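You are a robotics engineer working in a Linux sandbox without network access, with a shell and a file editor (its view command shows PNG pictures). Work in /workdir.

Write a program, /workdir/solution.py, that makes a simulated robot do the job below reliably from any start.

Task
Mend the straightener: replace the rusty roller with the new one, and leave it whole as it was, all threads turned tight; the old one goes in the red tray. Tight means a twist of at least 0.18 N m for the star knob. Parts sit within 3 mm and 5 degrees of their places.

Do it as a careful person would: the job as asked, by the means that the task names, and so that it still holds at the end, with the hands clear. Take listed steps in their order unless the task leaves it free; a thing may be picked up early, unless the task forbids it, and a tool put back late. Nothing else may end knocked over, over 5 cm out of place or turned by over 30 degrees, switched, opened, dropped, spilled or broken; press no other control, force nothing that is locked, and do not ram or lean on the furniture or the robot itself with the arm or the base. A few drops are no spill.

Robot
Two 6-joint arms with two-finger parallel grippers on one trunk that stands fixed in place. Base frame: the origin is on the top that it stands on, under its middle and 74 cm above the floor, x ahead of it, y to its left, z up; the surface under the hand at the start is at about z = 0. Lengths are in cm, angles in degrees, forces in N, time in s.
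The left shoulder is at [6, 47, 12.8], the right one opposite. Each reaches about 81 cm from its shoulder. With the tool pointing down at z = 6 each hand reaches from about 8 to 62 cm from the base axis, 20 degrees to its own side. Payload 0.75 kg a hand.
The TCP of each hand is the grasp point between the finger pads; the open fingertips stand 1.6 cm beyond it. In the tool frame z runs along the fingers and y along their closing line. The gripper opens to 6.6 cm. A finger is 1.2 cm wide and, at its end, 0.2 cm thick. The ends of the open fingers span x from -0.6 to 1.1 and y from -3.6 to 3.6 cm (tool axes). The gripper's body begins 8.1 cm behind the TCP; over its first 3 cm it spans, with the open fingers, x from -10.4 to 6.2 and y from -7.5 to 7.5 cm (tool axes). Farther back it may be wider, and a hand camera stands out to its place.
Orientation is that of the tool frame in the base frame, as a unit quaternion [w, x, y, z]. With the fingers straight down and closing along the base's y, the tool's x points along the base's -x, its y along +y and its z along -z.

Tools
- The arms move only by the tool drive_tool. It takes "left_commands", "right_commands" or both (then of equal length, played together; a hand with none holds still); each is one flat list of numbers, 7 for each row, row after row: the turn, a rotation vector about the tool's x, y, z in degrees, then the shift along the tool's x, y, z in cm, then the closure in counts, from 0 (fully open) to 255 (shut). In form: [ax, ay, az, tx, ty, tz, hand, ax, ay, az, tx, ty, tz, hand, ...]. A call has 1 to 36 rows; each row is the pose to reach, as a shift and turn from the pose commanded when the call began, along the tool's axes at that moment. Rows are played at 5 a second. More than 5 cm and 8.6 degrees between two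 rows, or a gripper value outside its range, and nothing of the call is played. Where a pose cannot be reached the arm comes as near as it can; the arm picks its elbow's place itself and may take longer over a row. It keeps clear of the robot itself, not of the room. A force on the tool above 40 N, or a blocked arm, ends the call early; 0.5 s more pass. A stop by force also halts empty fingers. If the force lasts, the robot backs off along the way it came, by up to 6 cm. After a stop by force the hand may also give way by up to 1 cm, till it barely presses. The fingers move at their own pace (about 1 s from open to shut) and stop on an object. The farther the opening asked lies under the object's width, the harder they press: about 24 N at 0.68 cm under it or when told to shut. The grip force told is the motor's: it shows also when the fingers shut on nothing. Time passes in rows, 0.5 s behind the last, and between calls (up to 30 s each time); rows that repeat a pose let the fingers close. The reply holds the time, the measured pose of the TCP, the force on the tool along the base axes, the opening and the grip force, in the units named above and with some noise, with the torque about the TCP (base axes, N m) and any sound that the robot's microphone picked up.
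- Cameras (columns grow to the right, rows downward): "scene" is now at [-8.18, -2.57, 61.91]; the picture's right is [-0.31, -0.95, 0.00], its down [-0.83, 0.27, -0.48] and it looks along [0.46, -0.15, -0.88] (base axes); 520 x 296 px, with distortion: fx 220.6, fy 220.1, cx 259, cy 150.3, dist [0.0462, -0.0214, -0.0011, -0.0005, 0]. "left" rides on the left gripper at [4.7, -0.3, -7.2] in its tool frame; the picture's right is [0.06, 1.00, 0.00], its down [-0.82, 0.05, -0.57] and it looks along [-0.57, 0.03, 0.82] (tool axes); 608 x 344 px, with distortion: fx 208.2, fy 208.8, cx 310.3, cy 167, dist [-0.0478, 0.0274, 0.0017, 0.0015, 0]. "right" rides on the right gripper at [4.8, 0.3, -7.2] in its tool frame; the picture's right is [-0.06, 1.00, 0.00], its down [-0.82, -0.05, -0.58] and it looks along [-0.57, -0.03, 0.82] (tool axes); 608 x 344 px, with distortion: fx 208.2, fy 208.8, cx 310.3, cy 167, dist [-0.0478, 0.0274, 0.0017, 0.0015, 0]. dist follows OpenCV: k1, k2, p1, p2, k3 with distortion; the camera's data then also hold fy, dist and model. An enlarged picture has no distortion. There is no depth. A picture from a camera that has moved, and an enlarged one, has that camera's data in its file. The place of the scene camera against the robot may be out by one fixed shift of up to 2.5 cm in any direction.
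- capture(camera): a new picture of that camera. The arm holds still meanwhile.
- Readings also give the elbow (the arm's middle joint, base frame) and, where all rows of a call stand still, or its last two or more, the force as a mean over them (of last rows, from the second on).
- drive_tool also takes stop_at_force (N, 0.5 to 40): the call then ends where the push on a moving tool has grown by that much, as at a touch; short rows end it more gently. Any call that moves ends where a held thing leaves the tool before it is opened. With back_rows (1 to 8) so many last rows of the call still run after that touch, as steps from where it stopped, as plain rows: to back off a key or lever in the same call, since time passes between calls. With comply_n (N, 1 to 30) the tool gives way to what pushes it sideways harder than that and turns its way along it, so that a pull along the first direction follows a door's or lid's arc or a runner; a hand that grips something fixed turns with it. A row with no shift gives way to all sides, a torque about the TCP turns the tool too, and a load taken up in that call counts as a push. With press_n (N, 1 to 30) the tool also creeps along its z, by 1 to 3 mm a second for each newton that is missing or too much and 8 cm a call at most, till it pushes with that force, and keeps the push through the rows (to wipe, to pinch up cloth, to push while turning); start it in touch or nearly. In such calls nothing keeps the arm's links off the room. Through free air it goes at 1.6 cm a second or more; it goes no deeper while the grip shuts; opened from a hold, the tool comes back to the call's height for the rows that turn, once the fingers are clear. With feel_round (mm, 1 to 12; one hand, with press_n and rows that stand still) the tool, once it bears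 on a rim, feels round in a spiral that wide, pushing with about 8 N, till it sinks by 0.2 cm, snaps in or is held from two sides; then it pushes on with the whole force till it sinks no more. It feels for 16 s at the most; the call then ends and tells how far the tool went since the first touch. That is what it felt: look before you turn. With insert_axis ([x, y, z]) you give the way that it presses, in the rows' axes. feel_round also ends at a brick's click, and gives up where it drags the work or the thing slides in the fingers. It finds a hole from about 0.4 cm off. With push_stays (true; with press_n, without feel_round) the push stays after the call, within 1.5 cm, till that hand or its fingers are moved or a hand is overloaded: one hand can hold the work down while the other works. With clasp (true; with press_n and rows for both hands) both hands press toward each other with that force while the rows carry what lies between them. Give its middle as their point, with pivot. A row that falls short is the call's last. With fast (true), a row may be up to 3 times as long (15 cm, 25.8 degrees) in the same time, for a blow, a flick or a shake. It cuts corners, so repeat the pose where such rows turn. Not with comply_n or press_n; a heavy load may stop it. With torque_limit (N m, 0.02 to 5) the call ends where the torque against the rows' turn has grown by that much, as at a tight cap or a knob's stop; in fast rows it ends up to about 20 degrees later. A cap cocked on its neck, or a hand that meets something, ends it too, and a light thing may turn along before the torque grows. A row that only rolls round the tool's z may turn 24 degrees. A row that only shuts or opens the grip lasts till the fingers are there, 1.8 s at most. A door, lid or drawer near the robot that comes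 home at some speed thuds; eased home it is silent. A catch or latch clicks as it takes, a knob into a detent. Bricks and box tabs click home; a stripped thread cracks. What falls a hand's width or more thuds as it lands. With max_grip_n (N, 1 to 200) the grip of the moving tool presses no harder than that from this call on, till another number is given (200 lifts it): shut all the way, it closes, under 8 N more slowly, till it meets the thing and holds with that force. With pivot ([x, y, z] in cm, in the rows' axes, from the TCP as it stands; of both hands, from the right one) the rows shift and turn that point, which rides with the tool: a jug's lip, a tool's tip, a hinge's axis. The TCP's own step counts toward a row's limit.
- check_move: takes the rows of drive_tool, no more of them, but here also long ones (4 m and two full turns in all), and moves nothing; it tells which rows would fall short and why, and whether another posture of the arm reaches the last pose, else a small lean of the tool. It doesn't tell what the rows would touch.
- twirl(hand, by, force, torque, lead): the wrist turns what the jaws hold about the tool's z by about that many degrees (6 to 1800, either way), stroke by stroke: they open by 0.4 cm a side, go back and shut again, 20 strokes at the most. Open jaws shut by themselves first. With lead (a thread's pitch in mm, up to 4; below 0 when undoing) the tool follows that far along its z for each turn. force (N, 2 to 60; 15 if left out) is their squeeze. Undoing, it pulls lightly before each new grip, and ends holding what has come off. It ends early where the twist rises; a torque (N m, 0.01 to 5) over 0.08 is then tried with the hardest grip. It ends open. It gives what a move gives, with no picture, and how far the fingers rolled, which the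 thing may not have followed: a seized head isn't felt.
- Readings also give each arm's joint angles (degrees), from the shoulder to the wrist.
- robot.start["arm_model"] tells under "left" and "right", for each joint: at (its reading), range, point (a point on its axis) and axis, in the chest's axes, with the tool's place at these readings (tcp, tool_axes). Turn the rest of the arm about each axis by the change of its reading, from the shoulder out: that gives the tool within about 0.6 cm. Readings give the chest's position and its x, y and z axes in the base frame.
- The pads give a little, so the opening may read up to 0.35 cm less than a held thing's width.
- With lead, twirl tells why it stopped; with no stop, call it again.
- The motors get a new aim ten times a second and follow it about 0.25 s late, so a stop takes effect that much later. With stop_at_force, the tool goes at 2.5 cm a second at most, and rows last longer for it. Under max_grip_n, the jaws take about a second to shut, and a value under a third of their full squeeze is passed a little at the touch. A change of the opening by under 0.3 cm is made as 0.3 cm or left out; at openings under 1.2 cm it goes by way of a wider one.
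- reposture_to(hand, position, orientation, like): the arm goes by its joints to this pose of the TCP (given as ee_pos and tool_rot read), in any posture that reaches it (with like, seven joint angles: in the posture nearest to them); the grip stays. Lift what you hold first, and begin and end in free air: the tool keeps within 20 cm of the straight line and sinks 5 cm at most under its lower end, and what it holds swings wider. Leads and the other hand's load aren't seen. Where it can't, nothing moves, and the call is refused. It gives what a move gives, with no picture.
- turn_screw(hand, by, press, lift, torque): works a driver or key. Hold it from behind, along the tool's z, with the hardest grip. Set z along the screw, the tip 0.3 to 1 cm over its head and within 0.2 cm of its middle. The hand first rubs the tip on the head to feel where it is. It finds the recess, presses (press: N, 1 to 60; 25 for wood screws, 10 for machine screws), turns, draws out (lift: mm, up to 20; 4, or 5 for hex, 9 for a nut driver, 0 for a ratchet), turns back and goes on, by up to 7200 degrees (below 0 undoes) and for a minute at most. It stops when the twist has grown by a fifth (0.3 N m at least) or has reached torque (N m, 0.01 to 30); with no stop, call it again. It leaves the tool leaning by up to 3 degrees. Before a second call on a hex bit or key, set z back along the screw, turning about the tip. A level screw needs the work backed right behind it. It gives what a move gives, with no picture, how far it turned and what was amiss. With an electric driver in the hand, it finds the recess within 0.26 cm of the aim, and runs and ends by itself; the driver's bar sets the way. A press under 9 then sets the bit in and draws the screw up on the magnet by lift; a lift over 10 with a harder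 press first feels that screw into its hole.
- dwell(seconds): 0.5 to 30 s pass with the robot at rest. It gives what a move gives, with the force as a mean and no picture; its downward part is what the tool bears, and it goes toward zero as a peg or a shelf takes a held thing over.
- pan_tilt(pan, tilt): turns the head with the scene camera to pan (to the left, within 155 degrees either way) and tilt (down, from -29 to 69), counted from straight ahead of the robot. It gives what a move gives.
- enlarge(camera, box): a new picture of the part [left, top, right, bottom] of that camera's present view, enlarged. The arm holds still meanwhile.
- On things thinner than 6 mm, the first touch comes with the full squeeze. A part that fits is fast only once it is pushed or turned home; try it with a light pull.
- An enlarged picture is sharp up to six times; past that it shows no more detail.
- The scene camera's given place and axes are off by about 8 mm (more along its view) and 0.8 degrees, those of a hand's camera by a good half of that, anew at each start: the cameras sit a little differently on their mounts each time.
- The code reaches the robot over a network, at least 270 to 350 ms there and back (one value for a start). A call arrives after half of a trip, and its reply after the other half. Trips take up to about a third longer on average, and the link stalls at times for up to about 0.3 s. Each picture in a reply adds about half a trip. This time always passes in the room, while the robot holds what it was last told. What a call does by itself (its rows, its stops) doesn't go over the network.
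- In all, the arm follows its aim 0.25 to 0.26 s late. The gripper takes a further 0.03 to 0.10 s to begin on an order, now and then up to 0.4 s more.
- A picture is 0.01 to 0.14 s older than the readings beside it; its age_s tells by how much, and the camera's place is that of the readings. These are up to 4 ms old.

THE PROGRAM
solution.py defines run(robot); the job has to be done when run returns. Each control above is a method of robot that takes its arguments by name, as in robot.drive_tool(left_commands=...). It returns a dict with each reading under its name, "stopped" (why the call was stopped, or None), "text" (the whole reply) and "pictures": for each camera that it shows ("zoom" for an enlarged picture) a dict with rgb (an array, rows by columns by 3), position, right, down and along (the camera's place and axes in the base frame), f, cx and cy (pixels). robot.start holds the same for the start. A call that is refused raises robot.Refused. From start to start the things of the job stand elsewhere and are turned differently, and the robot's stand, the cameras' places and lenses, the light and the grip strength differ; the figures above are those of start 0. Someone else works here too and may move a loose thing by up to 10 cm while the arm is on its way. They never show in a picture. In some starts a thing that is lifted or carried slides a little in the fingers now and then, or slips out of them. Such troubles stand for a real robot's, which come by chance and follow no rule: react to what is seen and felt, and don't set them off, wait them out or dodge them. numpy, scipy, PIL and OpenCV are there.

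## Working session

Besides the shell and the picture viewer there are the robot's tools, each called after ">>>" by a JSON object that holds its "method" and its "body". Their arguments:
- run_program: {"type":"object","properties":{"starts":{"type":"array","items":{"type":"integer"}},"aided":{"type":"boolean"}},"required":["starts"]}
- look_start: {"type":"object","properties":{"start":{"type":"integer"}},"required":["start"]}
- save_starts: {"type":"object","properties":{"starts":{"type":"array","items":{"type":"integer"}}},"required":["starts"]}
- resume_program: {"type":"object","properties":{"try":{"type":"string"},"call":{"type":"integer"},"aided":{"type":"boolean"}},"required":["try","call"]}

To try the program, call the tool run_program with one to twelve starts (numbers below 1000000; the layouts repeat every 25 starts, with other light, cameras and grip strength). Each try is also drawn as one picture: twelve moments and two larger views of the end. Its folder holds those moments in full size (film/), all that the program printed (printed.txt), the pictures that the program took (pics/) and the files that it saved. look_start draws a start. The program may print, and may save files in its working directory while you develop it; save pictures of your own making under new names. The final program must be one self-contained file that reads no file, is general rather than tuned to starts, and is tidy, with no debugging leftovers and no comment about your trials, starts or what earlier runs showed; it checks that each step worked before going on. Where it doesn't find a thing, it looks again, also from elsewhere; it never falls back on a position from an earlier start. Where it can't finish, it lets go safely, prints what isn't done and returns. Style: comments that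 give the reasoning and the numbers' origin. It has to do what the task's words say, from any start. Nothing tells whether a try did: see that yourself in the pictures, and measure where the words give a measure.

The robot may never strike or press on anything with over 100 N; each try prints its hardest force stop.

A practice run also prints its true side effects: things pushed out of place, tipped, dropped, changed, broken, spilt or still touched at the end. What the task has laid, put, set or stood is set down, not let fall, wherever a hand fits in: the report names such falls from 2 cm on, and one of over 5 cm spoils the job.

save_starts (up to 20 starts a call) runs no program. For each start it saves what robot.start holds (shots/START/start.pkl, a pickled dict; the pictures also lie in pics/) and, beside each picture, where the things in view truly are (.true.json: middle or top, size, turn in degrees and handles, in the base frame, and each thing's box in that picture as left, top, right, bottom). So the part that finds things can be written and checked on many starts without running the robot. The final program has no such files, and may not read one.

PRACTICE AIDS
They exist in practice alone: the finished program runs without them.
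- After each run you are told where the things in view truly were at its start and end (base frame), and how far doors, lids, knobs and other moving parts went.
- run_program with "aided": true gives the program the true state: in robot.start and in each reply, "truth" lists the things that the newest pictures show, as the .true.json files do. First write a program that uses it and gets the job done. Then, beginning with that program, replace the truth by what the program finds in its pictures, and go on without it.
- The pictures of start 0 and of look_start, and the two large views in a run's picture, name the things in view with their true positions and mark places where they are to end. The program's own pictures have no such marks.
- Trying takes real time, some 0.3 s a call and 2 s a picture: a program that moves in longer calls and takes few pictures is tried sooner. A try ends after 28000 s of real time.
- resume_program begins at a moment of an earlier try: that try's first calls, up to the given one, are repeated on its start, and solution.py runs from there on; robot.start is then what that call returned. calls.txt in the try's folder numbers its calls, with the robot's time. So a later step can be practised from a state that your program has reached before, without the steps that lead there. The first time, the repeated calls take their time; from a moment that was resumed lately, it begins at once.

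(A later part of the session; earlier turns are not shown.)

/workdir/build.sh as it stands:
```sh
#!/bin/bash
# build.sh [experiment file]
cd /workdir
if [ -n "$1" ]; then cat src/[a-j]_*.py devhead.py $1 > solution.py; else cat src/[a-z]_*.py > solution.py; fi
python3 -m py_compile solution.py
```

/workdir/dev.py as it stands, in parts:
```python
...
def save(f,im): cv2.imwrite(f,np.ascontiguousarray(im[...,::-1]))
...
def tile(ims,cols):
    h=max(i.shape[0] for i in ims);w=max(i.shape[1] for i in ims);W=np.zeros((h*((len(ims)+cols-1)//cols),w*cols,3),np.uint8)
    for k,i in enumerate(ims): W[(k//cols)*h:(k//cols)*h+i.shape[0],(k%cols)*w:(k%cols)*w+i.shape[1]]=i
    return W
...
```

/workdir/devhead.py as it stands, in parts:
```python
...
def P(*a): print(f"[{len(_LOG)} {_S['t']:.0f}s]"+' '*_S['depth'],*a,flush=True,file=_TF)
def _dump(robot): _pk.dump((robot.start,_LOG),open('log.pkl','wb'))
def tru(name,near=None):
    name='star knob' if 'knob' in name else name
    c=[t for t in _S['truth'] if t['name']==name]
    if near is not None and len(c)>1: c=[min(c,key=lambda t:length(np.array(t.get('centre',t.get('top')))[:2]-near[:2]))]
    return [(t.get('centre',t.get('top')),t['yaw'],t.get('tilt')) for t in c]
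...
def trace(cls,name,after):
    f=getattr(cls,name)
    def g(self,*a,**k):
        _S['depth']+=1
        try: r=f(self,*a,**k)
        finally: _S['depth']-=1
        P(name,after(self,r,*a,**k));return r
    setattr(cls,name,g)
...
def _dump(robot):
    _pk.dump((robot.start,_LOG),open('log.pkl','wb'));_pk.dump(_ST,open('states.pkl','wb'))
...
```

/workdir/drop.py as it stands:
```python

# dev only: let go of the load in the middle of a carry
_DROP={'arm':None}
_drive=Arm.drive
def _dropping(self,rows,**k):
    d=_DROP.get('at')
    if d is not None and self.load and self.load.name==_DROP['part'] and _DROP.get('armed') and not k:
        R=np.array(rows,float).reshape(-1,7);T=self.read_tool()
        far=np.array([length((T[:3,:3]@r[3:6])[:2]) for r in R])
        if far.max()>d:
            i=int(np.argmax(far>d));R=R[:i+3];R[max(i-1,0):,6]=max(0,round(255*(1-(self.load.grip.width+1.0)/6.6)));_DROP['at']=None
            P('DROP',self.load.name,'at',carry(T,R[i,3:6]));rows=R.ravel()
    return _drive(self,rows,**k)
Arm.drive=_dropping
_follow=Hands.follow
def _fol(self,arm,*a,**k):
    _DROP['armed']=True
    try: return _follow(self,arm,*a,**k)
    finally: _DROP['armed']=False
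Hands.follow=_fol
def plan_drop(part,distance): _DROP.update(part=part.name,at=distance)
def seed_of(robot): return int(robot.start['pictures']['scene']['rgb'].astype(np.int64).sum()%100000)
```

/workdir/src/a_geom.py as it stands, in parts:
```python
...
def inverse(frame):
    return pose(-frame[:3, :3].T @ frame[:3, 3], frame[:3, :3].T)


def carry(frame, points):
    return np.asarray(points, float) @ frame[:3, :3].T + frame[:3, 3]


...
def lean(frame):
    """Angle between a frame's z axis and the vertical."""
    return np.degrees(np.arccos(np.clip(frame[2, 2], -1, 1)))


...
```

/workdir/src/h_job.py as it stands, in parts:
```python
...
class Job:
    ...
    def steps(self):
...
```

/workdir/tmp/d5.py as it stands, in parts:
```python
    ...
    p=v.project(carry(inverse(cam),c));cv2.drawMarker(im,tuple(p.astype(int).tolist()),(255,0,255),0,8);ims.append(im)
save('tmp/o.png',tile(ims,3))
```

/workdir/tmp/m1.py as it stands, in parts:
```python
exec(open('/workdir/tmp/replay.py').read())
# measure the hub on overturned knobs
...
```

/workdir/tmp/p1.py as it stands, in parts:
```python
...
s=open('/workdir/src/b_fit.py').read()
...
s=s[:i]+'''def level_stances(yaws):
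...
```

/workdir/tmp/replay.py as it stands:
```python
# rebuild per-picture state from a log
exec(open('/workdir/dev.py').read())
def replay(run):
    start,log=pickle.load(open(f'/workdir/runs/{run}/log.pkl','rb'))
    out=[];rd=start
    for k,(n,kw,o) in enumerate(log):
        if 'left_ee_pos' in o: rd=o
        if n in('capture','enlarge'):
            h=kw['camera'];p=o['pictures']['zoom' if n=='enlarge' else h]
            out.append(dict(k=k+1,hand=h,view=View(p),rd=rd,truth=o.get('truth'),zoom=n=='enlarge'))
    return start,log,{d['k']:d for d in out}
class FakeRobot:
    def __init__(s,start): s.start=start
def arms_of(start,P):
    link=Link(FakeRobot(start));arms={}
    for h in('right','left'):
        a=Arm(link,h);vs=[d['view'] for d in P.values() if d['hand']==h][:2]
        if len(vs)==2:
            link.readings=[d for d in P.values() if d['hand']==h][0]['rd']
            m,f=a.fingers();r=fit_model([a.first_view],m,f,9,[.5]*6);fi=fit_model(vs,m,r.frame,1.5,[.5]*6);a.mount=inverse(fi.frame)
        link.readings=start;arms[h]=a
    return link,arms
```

```bash
cd /workdir && cat drop.py > e3.py && cat >> e3.py <<'EOF'

trace(Sight,'spot_fallen',lambda s,r,eye,th,*a,**k:f"{eye.name} {th.name} {r} mid {carry(inverse(s.bench.straightener)@th.place,th.middle)} lean {lean(th.place):.0f} true {tru(th.name,th.place[:3,3])}")
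trace(Hands,'any_grasp',lambda s,r,arm,p:f"{arm.name} {p.name} "+('None' if r is None else f"{r[:3,3]} lean {180-lean(r):.0f} grip {[g is p.grip for g in p.grips].index(True)}"))
trace(Hands,'set_down',lambda s,r,arm,g:f"lean {180-lean(g):.0f}")
def run(robot):
    job=Job(robot);b=job.bench;rng=np.random.default_rng(seed_of(robot))
    parts=[None,b.knobs[1],b.knobs[0],b.plate,None,b.collar,b.rusty,b.spare,b.collar,b.plate,b.knobs[0],b.knobs[1],None]
    try:
        for (name,f),part in zip(job.steps(),parts):
            _DROP['at']=None
            if part and rng.random()<0.4: plan_drop(part,rng.uniform(2,7));print('drop planned:',name)
            P('=====',name);f()
        P('ALL DONE');print('ALL DONE')
    except Exception as e:
        P(_tb.format_exc());print('FAILED',name,repr(e))
    _dump(robot)
EOF
echo ok
```

```text
ok
```

```bash
cd /workdir && cat /tmp/bash_jobs.1000/5d2bf0725bb6/stdout | cut -c1-400 | awk 'NR<=25{print substr($0,1,90);next}{print}'; ./build.sh e3.py
```

```text
0 393s cpu58 (np.float64(2.91), 'find the rusty roller', array([ 25. , -33.9,  10.2])) | b
1 397s cpu56 (np.float64(2.88), 'put back the bridge plate', array([ 26.1, -36.7,   8.6]))
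2 389s cpu36 (np.float64(2.98), 'put the rusty roller in the red tray', array([29. , 19.5,
3 394s cpu52 (np.float64(2.72), 'put on the new roller', array([  5.7, -31.3,   3.5])) | b
4 391s cpu41 (np.float64(3.24), 'put back the bridge plate', array([ 33.7, -28.6,  14. ]))
5 392s cpu39 (np.float64(1.24), 'put on the new roller', array([  8.4, -34. ,   3.4])) | b
6 401s cpu41 (np.float64(2.84), 'take off the first knob', array([27.2, 14.7,  8.1])) | br
7 400s cpu66 (np.float64(2.63), 'take off the first knob', array([ 26.7, -29.6,  18.5])) |
8 402s cpu43 (np.float64(2.85), 'put back the collar', array([ 23.7, -11.9,   2. ])) | bri
9 396s cpu41 (np.float64(2.97), 'put back the collar', array([ 23.7, -11.9,   2. ])) | bri
10 386s cpu45 (np.float64(2.96), 'take off the bridge plate', array([ 21.4, -39. ,  11.7])
11 392s cpu39 (np.float64(2.85), 'put on the new roller', array([ 33.1, -41.2,  18.1])) | 
12 387s cpu40 (np.float64(2.76), 'take off the second knob', array([ 30.5, -28. ,  23.5]))
13 391s cpu46 (np.float64(2.39), 'take off the second knob', array([32.9,  9. , 23.1])) | 
14 391s cpu36 (np.float64(3.2), 'put on the new roller', array([ -1.1, -14.1,   4.7])) | b
15 395s cpu46 (np.float64(3.16), 'put on the new roller', array([ 23.1, -24.3,   1.9])) | 
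16 391s cpu51 (np.float64(2.54), 'take off the second knob', array([31.9, 27.7, 20.9])) | 
17 404s cpu59 (np.float64(2.88), 'put on the new roller', array([ 21.3, -28.3,   1.9])) | 
18 390s cpu41 (np.float64(2.86), 'screw on the first knob', array([ 24. , -28. ,   2.4])) 
19 393s cpu52 (np.float64(2.91), 'put back the bridge plate', array([ 26.5, -32.1,  12.1])
20 386s cpu105 (np.float64(2.4), 'take off the second knob', array([32. ,  4.9, 23.4])) | 
21 389s cpu49 (np.float64(1.37), 'put on the new roller', array([12.1, -9.5,  4.2])) | bri
22 378s cpu70 (np.float64(2.01), 'take off the second knob', array([32.4,  9.1, 24. ])) | 
23 388s cpu42 (np.float64(2.92), 'put back the bridge plate', array([ 25.4, -33.9,   8.6])
24 377s cpu40 (np.float64(2.8), 'take off the second knob', array([33.1,  8.1, 23.1])) | b
0 393s cpu58 (np.float64(2.91), 'find the rusty roller', array([ 25. , -33.9,  10.2])) | bridg@[ 14. -10.] h90 s0 colla@[ 12. -10.] h75 s0 rusty@[ 12. -10.] h-90 s10 new r@[  4. -21.] h150 s0 colla@[  2. -14.] h60 s0 bridg@[ 28. -38.] h90 s0 first@[ 20. -32.] h90 s0 sweep300 secon@[ 4. 14.] h-165 s0 sweep300
1 397s cpu56 (np.float64(2.88), 'put back the bridge plate', array([ 26.1, -36.7,   8.6])) | bridg@[ 14. -10.] h90 s0 colla@[ 12. -10.] h75 s0 rusty@[ 12. -10.] h-90 s10 new r@[  4. -22.] h165 s0 colla@[  4. -14.] h15 s0 bridg@[ 28. -42.] h90 s0 first@[ 20. -32.] h75 s0 sweep300 secon@[24.  4.] h-165 s0 sweep300
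```

>>> {"method": "run_program", "body": {"starts": [70,71,72,73], "aided": true}}

```text
start 70: the program ran to its end; ended at 2088 s after 527 calls; force stops 0; side effects: none; picture: runs/016_start70/film.png
truly, at the start (base frame, cm): roller middle [12.1, 2.2, 3.4], turned -90.0 degrees; new roller middle [1.3, -11.2, 1.0], turned -3.0 degrees; roller middle [12.1, -12.2, 3.4], turned -90.0 degrees; bridge plate middle [14.1, -5.0, 6.8], turned -90.0 degrees; star knob middle [15.9, 7.5, 7.1], turned -90.0 degrees; star knob middle [15.9, -17.5, 7.1], turned -90.0 degrees; rusty roller middle [12.1, -5.0, 3.4], turned -90.0 degrees; red tray top [15.0, 26.0, 0.4], turned -90.0 degrees; leaflet middle [36.0, -7.7, 13.3], turned -95.0 degrees; red tray middle [15.0, 26.0, 1.8], turned -90.0 degrees
truly, at the end (base frame, cm): roller middle [12.1, 2.2, 3.4], turned -90.0 degrees; brass collar middle [12.1, 2.2, 4.9], turned -90.0 degrees; new roller middle [1.3, -11.2, 1.0], turned -3.0 degrees; brass collar middle [12.1, -5.0, 4.9], turned -90.0 degrees; roller middle [12.1, -12.2, 3.4], turned -90.0 degrees; bridge plate middle [14.1, -5.0, 6.8], turned -90.0 degrees; star knob middle [5.9, 4.5, 1.8], turned -158.0 degrees; star knob middle [15.9, -17.5, 7.1], turned -90.0 degrees; rusty roller middle [12.1, -5.0, 3.4], turned -90.0 degrees; red tray top [15.0, 26.0, 0.4], turned -90.0 degrees; red tray middle [15.0, 26.0, 1.8], turned -90.0 degrees; leaflet middle [36.0, -7.7, 13.3], turned -95.0 degrees
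drop planned: take off the second knob
Trying again: the second star knob slipped out of the fingers.
Trying again: the second star knob is not where it was seen.
Trying again: the second star knob is not where it was seen.
FAILED take off the second knob Trouble('no hand gets at the second star knob')

start 71: the program ran to its end; ended at 399 s after 181 calls; force stops 0; side effects: none; picture: runs/016_start71/film.png
truly, at the start (base frame, cm): roller middle [12.1, -2.8, 3.4], turned -90.0 degrees; new roller middle [-3.9, -35.2, 1.0], turned -165.0 degrees; roller middle [12.1, -17.2, 3.4], turned -90.0 degrees; bridge plate middle [14.1, -10.0, 6.8], turned -90.0 degrees; star knob middle [15.9, 2.5, 7.1], turned -90.0 degrees; star knob middle [15.9, -22.5, 7.1], turned -90.0 degrees; rusty roller middle [12.1, -10.0, 3.4], turned -90.0 degrees; red tray top [15.0, 21.0, 0.4], turned -90.0 degrees; red tray middle [15.0, 21.0, 1.8], turned -90.0 degrees
truly, at the end (base frame, cm): roller middle [12.1, -2.8, 3.4], turned -90.0 degrees; brass collar middle [12.1, -2.8, 4.9], turned -90.0 degrees; roller middle [15.9, -6.4, 3.4], turned -90.0 degrees; brass collar middle [15.9, -6.4, 4.9], turned -90.0 degrees; new roller middle [-3.9, -35.2, 1.0], turned -165.0 degrees; brass collar middle [12.1, -10.0, 4.9], turned -90.0 degrees; roller middle [15.9, -13.6, 3.4], turned -90.0 degrees; roller middle [12.1, -17.2, 3.4], turned -90.0 degrees; brass collar middle [12.1, -17.2, 4.9], turned -90.0 degrees; bridge plate middle [14.1, -11.5, 7.8], turned -89.0 degrees; star knob middle [4.2, 14.4, 1.1], turned -21.0 degrees; star knob middle [24.7, -27.4, 1.1], turned -174.0 degrees; rusty roller middle [12.1, -10.0, 3.4], turned -90.0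 degrees; red tray top [15.0, 21.0, 0.4], turned -90.0 degrees; leaflet middle [37.5, 0.7, 13.3], turned -104.0 degrees; red tray middle [15.0, 21.0, 1.8], turned -90.0 degrees
drop planned: take off the bridge plate
Trying again: the bridge plate slipped out of the fingers.
FAILED find the rusty roller Trouble('no roller looks rusty')

start 72: the program ran to its end; ended at 806 s after 272 calls; force stops 0; side effects: none; picture: runs/016_start72/film.png
truly, at the start (base frame, cm): roller middle [12.1, 2.2, 3.4], turned -90.0 degrees; new roller middle [22.9, -8.8, 1.0], turned -51.0 degrees; roller middle [12.1, -12.2, 3.4], turned -90.0 degrees; bridge plate middle [14.1, -5.0, 6.8], turned -90.0 degrees; star knob middle [15.9, 7.5, 7.1], turned -90.0 degrees; star knob middle [15.9, -17.5, 7.1], turned -90.0 degrees; rusty roller middle [12.1, -5.0, 3.4], turned -90.0 degrees; red tray top [15.0, 26.0, 0.4], turned -90.0 degrees; leaflet middle [37.4, -1.4, 13.3], turned -91.0 degrees; red tray middle [15.0, 26.0, 1.8], turned -90.0 degrees
truly, at the end (base frame, cm): roller middle [12.1, 2.2, 3.4], turned -90.0 degrees; roller middle [15.9, -1.4, 3.4], turned -90.0 degrees; new roller middle [22.9, -8.8, 1.0], turned -51.0 degrees; roller middle [15.9, -8.6, 3.4], turned -90.0 degrees; roller middle [12.1, -12.2, 3.4], turned -90.0 degrees; bridge plate middle [14.1, -5.0, 6.8], turned -90.0 degrees; star knob middle [12.0, 6.7, 3.1], turned 143.0 degrees; star knob middle [15.9, -17.5, 7.1], turned -90.0 degrees; rusty roller middle [12.1, -5.0, 3.4], turned -90.0 degrees; red tray middle [15.0, 26.0, 1.8], turned -90.0 degrees
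drop planned: take off the second knob
Trying again: the second star knob slipped out of the fingers.
FAILED take off the second knob Trouble('the second star knob is not to be found')

start 73: the program ran to its end; ended at 1344 s after 592 calls; force stops 0; side effects: str knob1 is still touched; picture: runs/016_start73/film.png
truly, at the start (base frame, cm): roller middle [12.1, -2.8, 3.4], turned -90.0 degrees; new roller middle [1.0, -22.5, 1.0], turned -63.0 degrees; roller middle [12.1, -17.2, 3.4], turned -90.0 degrees; bridge plate middle [14.1, -10.0, 6.8], turned -90.0 degrees; star knob middle [15.9, 2.5, 7.1], turned -90.0 degrees; star knob middle [15.9, -22.5, 7.1], turned -90.0 degrees; rusty roller middle [12.1, -10.0, 3.4], turned -90.0 degrees; red tray top [15.0, 21.0, 0.4], turned -90.0 degrees; red tray middle [15.0, 21.0, 1.8], turned -90.0 degrees; leaflet middle [42.9, -11.0, 13.3], turned -103.0 degrees
truly, at the end (base frame, cm): roller middle [12.1, -2.8, 3.4], turned -91.0 degrees; roller middle [15.9, -6.4, 3.4], turned -90.0 degrees; brass collar middle [15.9, -6.4, 4.9], turned -90.0 degrees; new roller middle [12.1, -10.0, 3.4], turned -76.0 degrees; roller middle [15.9, -13.6, 3.4], turned -90.0 degrees; brass collar middle [15.9, -13.6, 4.9], turned -90.0 degrees; roller middle [12.1, -17.2, 3.4], turned -90.0 degrees; brass collar middle [12.1, -17.2, 4.9], turned -90.0 degrees; bridge plate middle [14.1, -9.9, 6.7], turned -90.0 degrees; star knob middle [25.9, 4.8, 1.1], turned -104.0 degrees; star knob middle [19.1, -31.9, 2.5], turned -135.0 degrees; rusty roller middle [15.5, 21.3, 1.4], turned -128.0 degrees; red tray top [15.0, 21.0, 0.4], turned -90.0 degrees; leaflet middle [42.9, -11.0, 13.3], turned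 -103.0 degrees; red tray middle [15.0, 21.0, 1.8], turned -90.0 degrees
drop planned: take off the second knob
Trying again: the second star knob slipped out of the fingers.
drop planned: take off the bridge plate
Trying again: the bridge plate slipped out of the fingers.
drop planned: put the rusty roller in the red tray
Trying again: the rusty roller slipped out of the fingers.
drop planned: put back the collar
Trying again: the collar slipped out of the fingers.
drop planned: screw on the first knob
Trying again: the first star knob slipped out of the fingers.
FAILED screw on the first knob Refused('row 1 steps farther than a row can; nothing moved')
```

```bash
cd /workdir && show(){ awk '/DROP/{f=1} f' runs/$1/trace.txt | grep -v "orient\|Traceback\|^  File\|^    \|settle" | sed 's/rel .* true/true/; s/ F\[.*\] w/ w/' | cut -c1-200; }; echo 70; show 016_start70 | head -50; echo 71;  show 016_start71 | head -12; echo 72; show 016_start72 | head -14
```

```text
70
[64 120s]   DROP second star knob at [12.1  11.61 11.11]
[68 129s] spot left second star knob False [11.33 11.97  0.  ] r[  0.     0.   -20.73] true [([5.9, 4.5, 1.8], -158.0, 90)]
[69 136s] follow left miss[-0.11 -0.01  0.04  0.02  0.05 -0.05] [11.31 11.92 17.05] h-81.4 lean[-0.01  0.11] w6.61
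[71 136s] spot left second star knob False [11.33 11.97  0.  ] r[  0.     0.   -20.73] true [([5.9, 4.5, 1.8], -158.0, 90)]
[77 136s] spot_fallen left second star knob False mid [-2.64 16.12  1.05] lean 0 true [([5.9, 4.5, 1.8], -158.0, 90)]
[78 180s] follow left miss[-0.21  0.03  0.29 -0.   -0.04 -0.12] [11.33 12.   17.12] h3.4 lean[0.03 0.21] w6.61
[80 180s] spot left second star knob False [11.33 11.97  0.  ] r[  0.     0.   -20.73] true [([5.9, 4.5, 1.8], -158.0, 90)]
[86 180s] spot_fallen left second star knob True mid [-8.3   9.69  2.14] lean 92 true [([5.9, 4.5, 1.8], -158.0, 90)]
[86 180s] any_grasp left second star knob [5.89 5.41 3.08] lean 24 grip 0
[86 180s] any_grasp left second star knob [5.89 5.41 3.08] lean 24 grip 0
[87 230s] follow left miss[ 0.05  0.17 -0.38  0.02  0.04 -0.07] [5.87 5.37 8.14] h-67.8 lean[ -6.04 -22.09] w4.81
[88 230s] spot left second star knob False [5.26 6.54 2.17] r[ 69.75  61.69 -31.04] true [([5.9, 4.5, 1.8], -158.0, 90)]
[95 230s] spot_fallen left second star knob False mid [-8.3   9.69  2.14] lean 92 true [([5.9, 4.5, 1.8], -158.0, 90)]
[96 274s] follow left miss[-0.38  0.08 -0.4  -0.21 -0.    0.25] [ 5.47  6.54 16.75] h-90.6 lean[ -0.09 -14.46] w6.61
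[97 274s] spot left second star knob False [5.26 6.54 2.17] r[ 69.75  61.69 -31.04] true [([5.9, 4.5, 1.8], -158.0, 90)]
[104 274s] spot_fallen left second star knob False mid [-8.3   9.69  2.14] lean 92 true [([5.9, 4.5, 1.8], -158.0, 90)]
[105 313s] follow left miss[ 0.09  0.2   0.4   0.07  0.02 -0.26] [ 5.19  6.52 17.26] h-6.4 lean[ 0.2  -0.09] w6.61
[106 313s] spot left second star knob False [5.26 6.54 2.17] r[ 69.75  61.69 -31.04] true [([5.9, 4.5, 1.8], -158.0, 90)]
[113 313s] spot_fallen left second star knob False mid [-8.3   9.69  2.14] lean 92 true [([5.9, 4.5, 1.8], -158.0, 90)]
[115 360s] follow left miss[ 0.62  0.08 -0.07  0.08  0.23 -0.  ] [ 5.18  6.31 17.  ] h-201.0 lean[ 0.08 -0.62] w6.61
[116 360s] spot left second star knob False [5.26 6.54 2.17] r[ 69.75  61.69 -31.04] true [([5.9, 4.5, 1.8], -158.0, 90)]
[123 360s] spot_fallen left second star knob False mid [-8.3   9.69  2.14] lean 92 true [([5.9, 4.5, 1.8], -158.0, 90)]
[124 408s] follow left miss[ 1.35 -1.31  0.14  0.36  0.22  0.58] [33.63 46.79 21.42] h-0.1 lean[-1.31 -1.34] w6.61
[127 409s] spot scene second star knob False [5.26 6.54 2.17] r[ 69.75  61.69 -31.04] true [([5.9, 4.5, 1.8], -158.0, 90)]
[130 409s] spot scene second star knob False [5.26 6.54 2.17] r[ 69.75  61.69 -31.04] true [([5.9, 4.5, 1.8], -158.0, 90)]
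[132 409s] spot_fallen scene second star knob True mid [-8.19  9.54  2.01] lean 90 true [([5.9, 4.5, 1.8], -158.0, 90)]
[132 409s] any_grasp left second star knob [5.98 5.29 2.99] lean 25 grip 0
[133 423s] follow left miss[-0.98  0.2  -0.65 -0.33 -0.31  0.68] [6.32 5.6  7.31] h-67.8 lean[ -5.32 -22.67] w4.81
[134 423s] spot left second star knob False [5.37 6.39 2.01] r[ 65.7   64.1  -35.87] true [([5.9, 4.5, 1.8], -158.0, 90)]
[141 423s] spot_fallen left second star knob False mid [-8.19  9.54  2.01] lean 90 true [([5.9, 4.5, 1.8], -158.0, 90)]
[142 467s] follow left miss[-0.74 -0.34 -0.12 -0.03  0.14  0.49] [ 5.39  6.26 16.51] h-90.8 lean[ -0.53 -14.11] w6.61
[143 467s] spot left second star knob False [5.37 6.39 2.01] r[ 65.7   64.1  -35.87] true [([5.9, 4.5, 1.8], -158.0, 90)]
[148 467s] spot_fallen left second star knob False mid [-8.19  9.54  2.01] lean 90 true [([5.9, 4.5, 1.8], -158.0, 90)]
[149 499s] follow left miss[ 0.05  0.6   0.56  0.   -0.   -0.34] [ 5.36  6.4  17.34] h-6.4 lean[ 0.6  -0.05] w6.61
[150 499s] spot left second star knob False [5.37 6.39 2.01] r[ 65.7   64.1  -35.87] true [([5.9, 4.5, 1.8], -158.0, 90)]
[157 499s] spot_fallen left second star knob True mid [-8.16  9.69  2.  ] lean 91 true [([5.9, 4.5, 1.8], -158.0, 90)]
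[157 499s] any_grasp left second star knob [6.04 5.36 2.92] lean 20 grip 0
[158 544s] follow left miss[ 0.61 -0.07 -0.33  0.1   0.24 -0.27] [5.94 5.12 8.18] h-68.3 lean[ -8.28 -18.78] w4.81
[159 544s] spot left second star knob False [5.4  6.54 2.02] r[ 69.64  60.86 -30.96] true [([5.9, 4.5, 1.8], -158.0, 90)]
[166 544s] spot_fallen left second star knob False mid [-8.16  9.69  2.  ] lean 91 true [([5.9, 4.5, 1.8], -158.0, 90)]
[167 593s] follow left miss[-0.08 -0.05 -0.29 -0.05 -0.04  0.17] [ 5.45  6.58 16.83] h-90.5 lean[ -0.19 -14.75] w6.61
[168 593s] spot left second star knob False [5.4  6.54 2.02] r[ 69.64  60.86 -30.96] true [([5.9, 4.5, 1.8], -158.0, 90)]
[175 593s] spot_fallen left second star knob False mid [-8.16  9.69  2.  ] lean 91 true [([5.9, 4.5, 1.8], -158.0, 90)]
[176 638s] follow left miss[ 0.09 -0.06  0.32  0.03  0.13 -0.07] [ 5.37  6.41 17.07] h-6.2 lean[-0.06 -0.09] w6.61
[179 638s] spot left second star knob False [5.4  6.54 2.02] r[ 69.64  60.86 -30.96] true [([5.9, 4.5, 1.8], -158.0, 90)]
[186 638s] spot_fallen left second star knob False mid [-8.16  9.69  2.  ] lean 91 true [([5.9, 4.5, 1.8], -158.0, 90)]
[188 692s] follow left miss[ 0.49 -0.13  0.2   0.1   0.26 -0.12] [ 5.3   6.28 17.12] h-201.0 lean[-0.13 -0.49] w6.61
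[189 692s] spot left second star knob False [5.4  6.54 2.02] r[ 69.64  60.86 -30.96] true [([5.9, 4.5, 1.8], -158.0, 90)]
[196 692s] spot_fallen left second star knob False mid [-8.16  9.69  2.  ] lean 91 true [([5.9, 4.5, 1.8], -158.0, 90)]
[197 740s] follow left miss[ 1.58 -1.42  0.26  0.36  0.27  0.73] [33.63 46.74 21.27] h-0.2 lean[-1.42 -1.57] w6.61
71
[162 311s]   DROP bridge plate at [ 17.88 -16.97  12.21]
[166 346s] spot right bridge plate False [ 19.24 -22.51   0.  ] r[ 0.    0.   -5.61] true [([14.1, -11.5, 7.8], -89.0, 12)]
[167 354s] follow right miss[-0.26 -0.16 -0.07 -0.04 -0.    0.02] [ 19.29 -22.51  16.98] h61.6 lean[-0.16  0.26] w6.54
[168 354s] spot right bridge plate False [ 19.24 -22.51   0.  ] r[ 0.    0.   -5.61] true [([14.1, -11.5, 7.8], -89.0, 12)]
[173 354s] spot_fallen right bridge plate False mid [  5.39 -12.01   1.3 ] lean 0 true [([14.1, -11.5, 7.8], -89.0, 12)]
[174 386s] follow right miss[ 0.09  0.11  0.21 -0.15  0.01  0.07] [ 19.39 -22.53  16.93] h-213.7 lean[ 0.11 -0.09] w6.54
[175 386s] spot right bridge plate True [10.   -6.55 -0.13] r[   0.35   -2.32 -177.76] true [([14.1, -11.5, 7.8], -89.0, 12)]
[175 386s] ===== find the rusty roller
[176 392s] follow right miss[ 0.34  0.21 -0.08 -0.26  0.19  0.06] [ 14.09 -10.71  14.94] h-269.9 lean[ 0.21 -0.34] w6.54
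[178 395s] follow right miss[ 0.43  0.3   0.4  -0.21 -0.04  0.05] [ 14.03 -10.48  19.95] h89.6 lean[ 0.29 -0.43] w6.54
[180 398s] follow right miss[ 0.04 -0.11  0.25  0.17 -0.06 -0.14] [ 13.65 -10.46  12.14] h89.8 lean[-0.11 -0.04] w6.54
<run_path>.Trouble: no roller looks rusty
72
[61 124s]   DROP second star knob at [12.63 11.16 12.09]
[66 134s] spot left second star knob False [12.54 11.42  0.  ] r[  0.    0.  -45.2] true [([12.0, 6.7, 3.1], 143.0, 0)]
[67 141s] follow left miss[ 0.13  0.16 -0.04  0.07 -0.04 -0.06] [12.47 11.46 17.06] h-79.5 lean[ 0.16 -0.13] w6.6
[71 141s] spot left second star knob False [12.54 11.42  0.  ] r[  0.    0.  -45.2] true [([12.0, 6.7, 3.1], 143.0, 0)]
[77 141s] spot_fallen left second star knob False mid [-1.91 15.95  1.05] lean 0 true [([12.0, 6.7, 3.1], 143.0, 0)]
[78 186s] follow left miss[ 0.02 -0.15  0.34 -0.03  0.05 -0.05] [12.58 11.37 17.05] h5.1 lean[-0.15 -0.02] w6.6
[80 186s] spot left second star knob False [12.54 11.42  0.  ] r[  0.    0.  -45.2] true [([12.0, 6.7, 3.1], 143.0, 0)]
[86 186s] spot_fallen left second star knob False mid [-1.91 15.95  1.05] lean 0 true [([12.0, 6.7, 3.1], 143.0, 0)]
[87 238s] follow left miss[-0.13  0.22 -0.29 -0.03  0.04  0.14] [12.57 11.38 16.86] h-164.3 lean[0.22 0.13] w6.6
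[93 238s] spot left second star knob False [12.54 11.42  0.  ] r[  0.    0.  -45.2] true [([12.0, 6.7, 3.1], 143.0, 0)]
[99 238s] spot_fallen left second star knob False mid [-1.91 15.95  1.05] lean 0 true [([12.0, 6.7, 3.1], 143.0, 0)]
[100 283s] follow left miss[ 1.47 -1.07  0.63  0.02  0.29  0.57] [33.96 46.71 21.43] h-0.6 lean[-1.08 -1.47] w6.6
[106 284s] spot scene second star knob False [12.54 11.42  0.  ] r[  0.    0.  -45.2] true [([12.0, 6.7, 3.1], 143.0, 0)]
[109 284s] spot scene second star knob False [12.54 11.42  0.  ] r[  0.    0.  -45.2] true [([12.0, 6.7, 3.1], 143.0, 0)]
```

```bash
cd /workdir && export OMP_NUM_THREADS=1 OPENBLAS_NUM_THREADS=1; cat > tmp/v1.py <<'EOF'
exec(open('/workdir/tmp/replay.py').read())
ims=[]
for a in sys.argv[1:]:
    run,ks=a.split(':');start,log,P=replay(run)
    for k in ks.split(','):
        im=cv2.resize(P[int(k)]['view'].rgb,(608,344));cv2.putText(im,f'{run[-2:]} {k}',(5,20),0,.6,(255,0,255),2);ims.append(im)
save('tmp/o.png',tile(ims,3))
EOF
python3 tmp/v1.py 016_start70:70,79,88,89,97 016_start71:168,175 016_start72:68,79; awk '/DROP/{f=1} f' runs/016_start73/trace.txt | grep "DROP\|spot_f\|any_g\|set_down\|clasp\|====\|Refus\|!!" | sed 's/rel .* true/true/; s/ F\[.*\] w/ w/' | cut -c1-170; tail -32 runs/016_start73/trace.txt | grep -v "^    \^\|^    ~" | cut -c1-200
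```

```text
[64 118s]   DROP second star knob at [18.96  1.73 11.83]
[77 133s] spot_fallen left second star knob False mid [ 4.43 11.85  1.05] lean 0 true [([36.1, 11.5, 1.1], 27.0, 180)]
[86 176s] spot_fallen left second star knob False mid [ 4.43 11.85  1.05] lean 0 true [([36.1, 11.5, 1.1], 27.0, 180)]
[95 225s] spot_fallen left second star knob False mid [ 4.43 11.85  1.05] lean 0 true [([36.1, 11.5, 1.1], 27.0, 180)]
[112 267s] spot_fallen scene second star knob False mid [ 4.43 11.85  1.05] lean 0 true [([36.1, 11.5, 1.1], 27.0, 180)]
[115 267s] spot_fallen scene second star knob True mid [22.04 21.49  0.79] lean 179 true [([36.1, 11.5, 1.1], 27.0, 180)]
[115 267s] any_grasp left second star knob [35.85 11.6   1.72] lean 45 grip 0
[115 267s] any_grasp left second star knob [35.85 11.6   1.72] lean 45 grip 0
[124 308s] spot_fallen left second star knob True mid [21.1  20.88  1.25] lean 177 true [([36.1, 11.5, 1.1], 27.0, 180)]
[124 308s] any_grasp left second star knob [35.27 11.31  2.15] lean 42 grip 0
[127 350s] spot_fallen left second star knob True mid [21.17 20.96  1.09] lean 176 true [([36.1, 11.5, 1.1], 27.0, 180)]
[127 350s] any_grasp left second star knob [34.96 10.93  2.01] lean 48 grip 0
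[131 353s] spot_fallen left second star knob True mid [21.15 21.08  1.11] lean 176 true [([36.1, 11.5, 1.1], 27.0, 180)]
[131 353s] any_grasp left second star knob [34.95 11.07  2.02] lean 47 grip 0
[134 358s] spot_fallen left second star knob True mid [21.24 20.85  1.51] lean 176 true [([36.1, 11.5, 1.1], 27.0, 180)]
[145 375s] clasp second star knob [35.03 10.91  2.5 ] h-5.1 lean[41.34 -1.43] w3.42
[155 395s] set_down lean 40
[163 395s] spot_fallen left second star knob True mid [12.14 14.03  1.84] lean 92 true [([26.1, 3.9, 1.8], 146.0, 90)]
[163 395s] any_grasp left second star knob [26.21  3.1   2.8 ] lean 35 grip 0
[163 395s] any_grasp left second star knob [26.21  3.1   2.8 ] lean 35 grip 0
[172 440s] spot_fallen left second star knob True mid [12.4  13.51  3.21] lean 89 true [([26.1, 3.9, 1.8], 146.0, 90)]
[184 486s] clasp second star knob [26.34  2.74  4.26] h57.9 lean[ 3.43 30.86] w3.34
[190 498s] set_down lean 40
[192 498s] ===== take off the first knob
[205 528s] clasp first star knob [ 16.6  -22.67   8.41] h-82.8 lean[-0.04  0.15] w3.38
[210 538s] clasp first star knob [ 16.66 -22.96   8.12] h-83.8 lean[ 0.19 -0.48] w3.38
[215 549s] clasp first star knob [ 16.63 -22.71   8.61] h-83.8 lean[-0.26 -0.11] w3.38
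[222 562s] clasp first star knob [ 16.61 -22.68   8.65] h-83.7 lean[-0.03 -0.01] w3.34
[228 574s] clasp first star knob [ 16.62 -22.75   8.74] h-83.7 lean[-0.03 -0.01] w3.34
[235 587s] clasp first star knob [ 16.62 -22.7    8.81] h-83.8 lean[0.11 0.17] w3.31
[242 600s] clasp first star knob [ 16.65 -22.85   8.92] h-83.8 lean[ 0.15 -0.15] w3.31
[253 624s] set_down lean 0
[255 624s] ===== take off the bridge plate
[261 636s] clasp bridge plate [14.55 -9.78  8.09] h-269.3 lean[0.04 0.08] w1.37
[263 638s]   DROP bridge plate at [ 16.45 -12.64  10.4 ]
[274 664s] clasp bridge plate [14.54 -9.91  8.04] h-269.3 lean[ 0.   -0.03] w1.37
[281 684s] set_down lean 1
[282 684s] ===== find the rusty roller
[284 691s] ===== take off its collar
[299 710s] clasp collar [12.64 -9.99  6.32] h75.1 lean[ 0.18 -0.09] w1.86
[308 726s] set_down lean 0
[310 726s] ===== put the rusty roller in the red tray
[327 769s] clasp rusty roller [ 12.57 -10.52   4.46] h-89.8 lean[  0.02 -10.  ] w3.95
[329 772s]  DROP rusty roller at [14.07 -3.99 11.11]
[335 784s] spot_fallen left rusty roller False mid [ 0.25 10.    1.  ] lean 0 true [([5.9, -8.3, 2.0], 87.0, 90)]
[341 794s] spot_fallen left rusty roller False mid [ 0.25 10.    1.  ] lean 0 true [([5.9, -8.3, 2.0], 87.0, 90)]
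[344 814s] spot_fallen left rusty roller True mid [-8.27  1.52  1.75] lean 90 true [([5.9, -8.3, 2.0], 87.0, 90)]
[344 814s] any_grasp right rusty roller [ 6.04 -9.08  2.49] lean 25 grip 0
[344 814s] any_grasp right rusty roller [ 6.04 -9.08  2.49] lean 25 grip 0
[348 834s] spot_fallen right rusty roller True mid [-7.88  1.96  2.01] lean 90 true [([5.9, -8.3, 2.0], 87.0, 90)]
[355 847s] clasp rusty roller [ 6.26 -8.55  2.83] h-3.5 lean[19.89 12.77] w3.84
[363 881s] set_down lean 40
[365 881s] any_grasp right rusty roller [ -4.23 -10.66   2.62] lean 5 grip 0
[365 881s] any_grasp right rusty roller [ -4.23 -10.66   2.62] lean 5 grip 0
[375 899s] clasp rusty roller [ -4.36 -11.21   2.46] h-134.9 lean[3.6 3.5] w3.95
[385 926s] set_down lean 7
[403 965s] clasp rusty roller [26.48 -9.93  2.3 ] h-105.0 lean[ -4.88 -19.18] w3.88
[412 984s] set_down lean 21
[414 984s] ===== put on the new roller
[423 1006s] clasp new roller [  1.58 -22.28   1.91] h-254.4 lean[-0.14 -0.15] w3.84
[440 1027s] ===== put back the collar
[450 1043s] clasp collar [  4.14 -14.11   1.84] h45.1 lean[ 0.15 -0.25] w1.98
[452 1045s]  DROP collar at [ 10.26 -14.72  11.86]
[463 1064s] clasp collar [  7.25 -14.31   1.86] h-0.0 lean[-0.03 -0.02] w1.86
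[478 1084s] ===== put back the bridge plate
[483 1098s] clasp bridge plate [ 25.73 -45.56   2.49] h-269.0 lean[-0.05  0.28] w1.37
[496 1118s] ===== screw on the first knob
[506 1134s] clasp first star knob [ 26.08 -17.74   2.48] h75.5 lean[0.08 0.22] w3.34
[508 1135s]  DROP first star knob at [ 17.62 -22.1   10.96]
[509 1139s]  !! None ['heard: thud']
[520 1145s] spot_fallen right first star knob True mid [11.88 -7.14  1.14] lean 45 true [([25.9, -17.1, 1.3], 130.0, 44)]
[520 1145s] any_grasp right first star knob [ 26.86 -17.42   2.16] lean 5 grip 0
[520 1145s] any_grasp right first star knob [ 26.86 -17.42   2.16] lean 5 grip 0
[525 1164s] spot_fallen right first star knob True mid [11.83 -7.1   1.16] lean 45 true [([25.9, -17.1, 1.3], 130.0, 44)]
[530 1176s] clasp first star knob [ 26.84 -17.2    2.27] h-198.1 lean[-4.3   1.89] w3.38
[537 1202s] set_down lean 40
[549 1210s] spot_fallen right first star knob True mid [  2.79 -27.17   0.94] lean 180 true [([16.7, -37.1, 1.1], 54.0, 180)]
[549 1210s] any_grasp right first star knob [ 18.15 -37.46   1.86] lean 45 grip 0
[549 1210s] any_grasp right first star knob [ 18.15 -37.46   1.86] lean 45 grip 0
[552 1243s] spot_fallen right first star knob True mid [  3.09 -27.71   1.2 ] lean 177 true [([16.7, -37.1, 1.1], 54.0, 180)]
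[555 1250s] clasp first star knob [ 18.4  -37.89   2.17] h-181.8 lean[-40.63  -1.11] w3.38
[563 1277s] set_down lean 40
[567 1277s] spot_fallen right first star knob True mid [  4.54 -22.11   1.68] lean 92 true [([18.4, -31.9, 1.7], -143.0, 90)]
[567 1277s] any_grasp right first star knob [ 18.81 -31.96   2.38] lean 22 grip 0
[567 1277s] any_grasp right first star knob [ 18.81 -31.96   2.38] lean 22 grip 0
[577 1297s] spot_fallen right first star knob True mid [  4.41 -22.15   1.83] lean 90 true [([18.4, -31.9, 1.7], -143.0, 90)]
[588 1338s] clasp first star knob [ 18.74 -31.98   2.62] h-233.1 lean[20.38 -3.03] w3.42
    P('=====',name);f()
    return self.set_down(arm, goal)
  File "solution.py", line 1551, in set_down
Refused: row 1 steps farther than a row can; nothing moved
    return self.set_down(arm, goal)
           ~~~~~~~~~~~~~^^^^^^^^^^^
  File "solution.py", line 1875, in g
    try: r=f(self,*a,**k)
           ~^^^^^^^^^^^^^
  File "solution.py", line 1551, in set_down
    self.release(arm, arm.load)
  File "solution.py", line 1875, in g
    try: r=f(self,*a,**k)
           ~^^^^^^^^^^^^^
  File "solution.py", line 1543, in release
    arm.ease()
  File "solution.py", line 922, in ease
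    self.drive([*rot_vector(row[:3, :3]), *row[:3, 3], self.closure])
  File "solution.py", line 1922, in _dropping
    return _drive(self,rows,**k)
  File "solution.py", line 836, in drive
    reply = self.link.call("drive_tool", **{f"{self.name}_commands": [float(v) for v in rows]}, **options)
  File "solution.py", line 1852, in _logged
    o=_call(self,name,**k);_LOG.append((name,k,o))
  File "solution.py", line 643, in call
    reply = getattr(self.robot, name)(**arguments)
    return self._answer()
           ~~~~~~~~~~~~^^
Refused: row 1 steps farther than a row can; nothing moved
```

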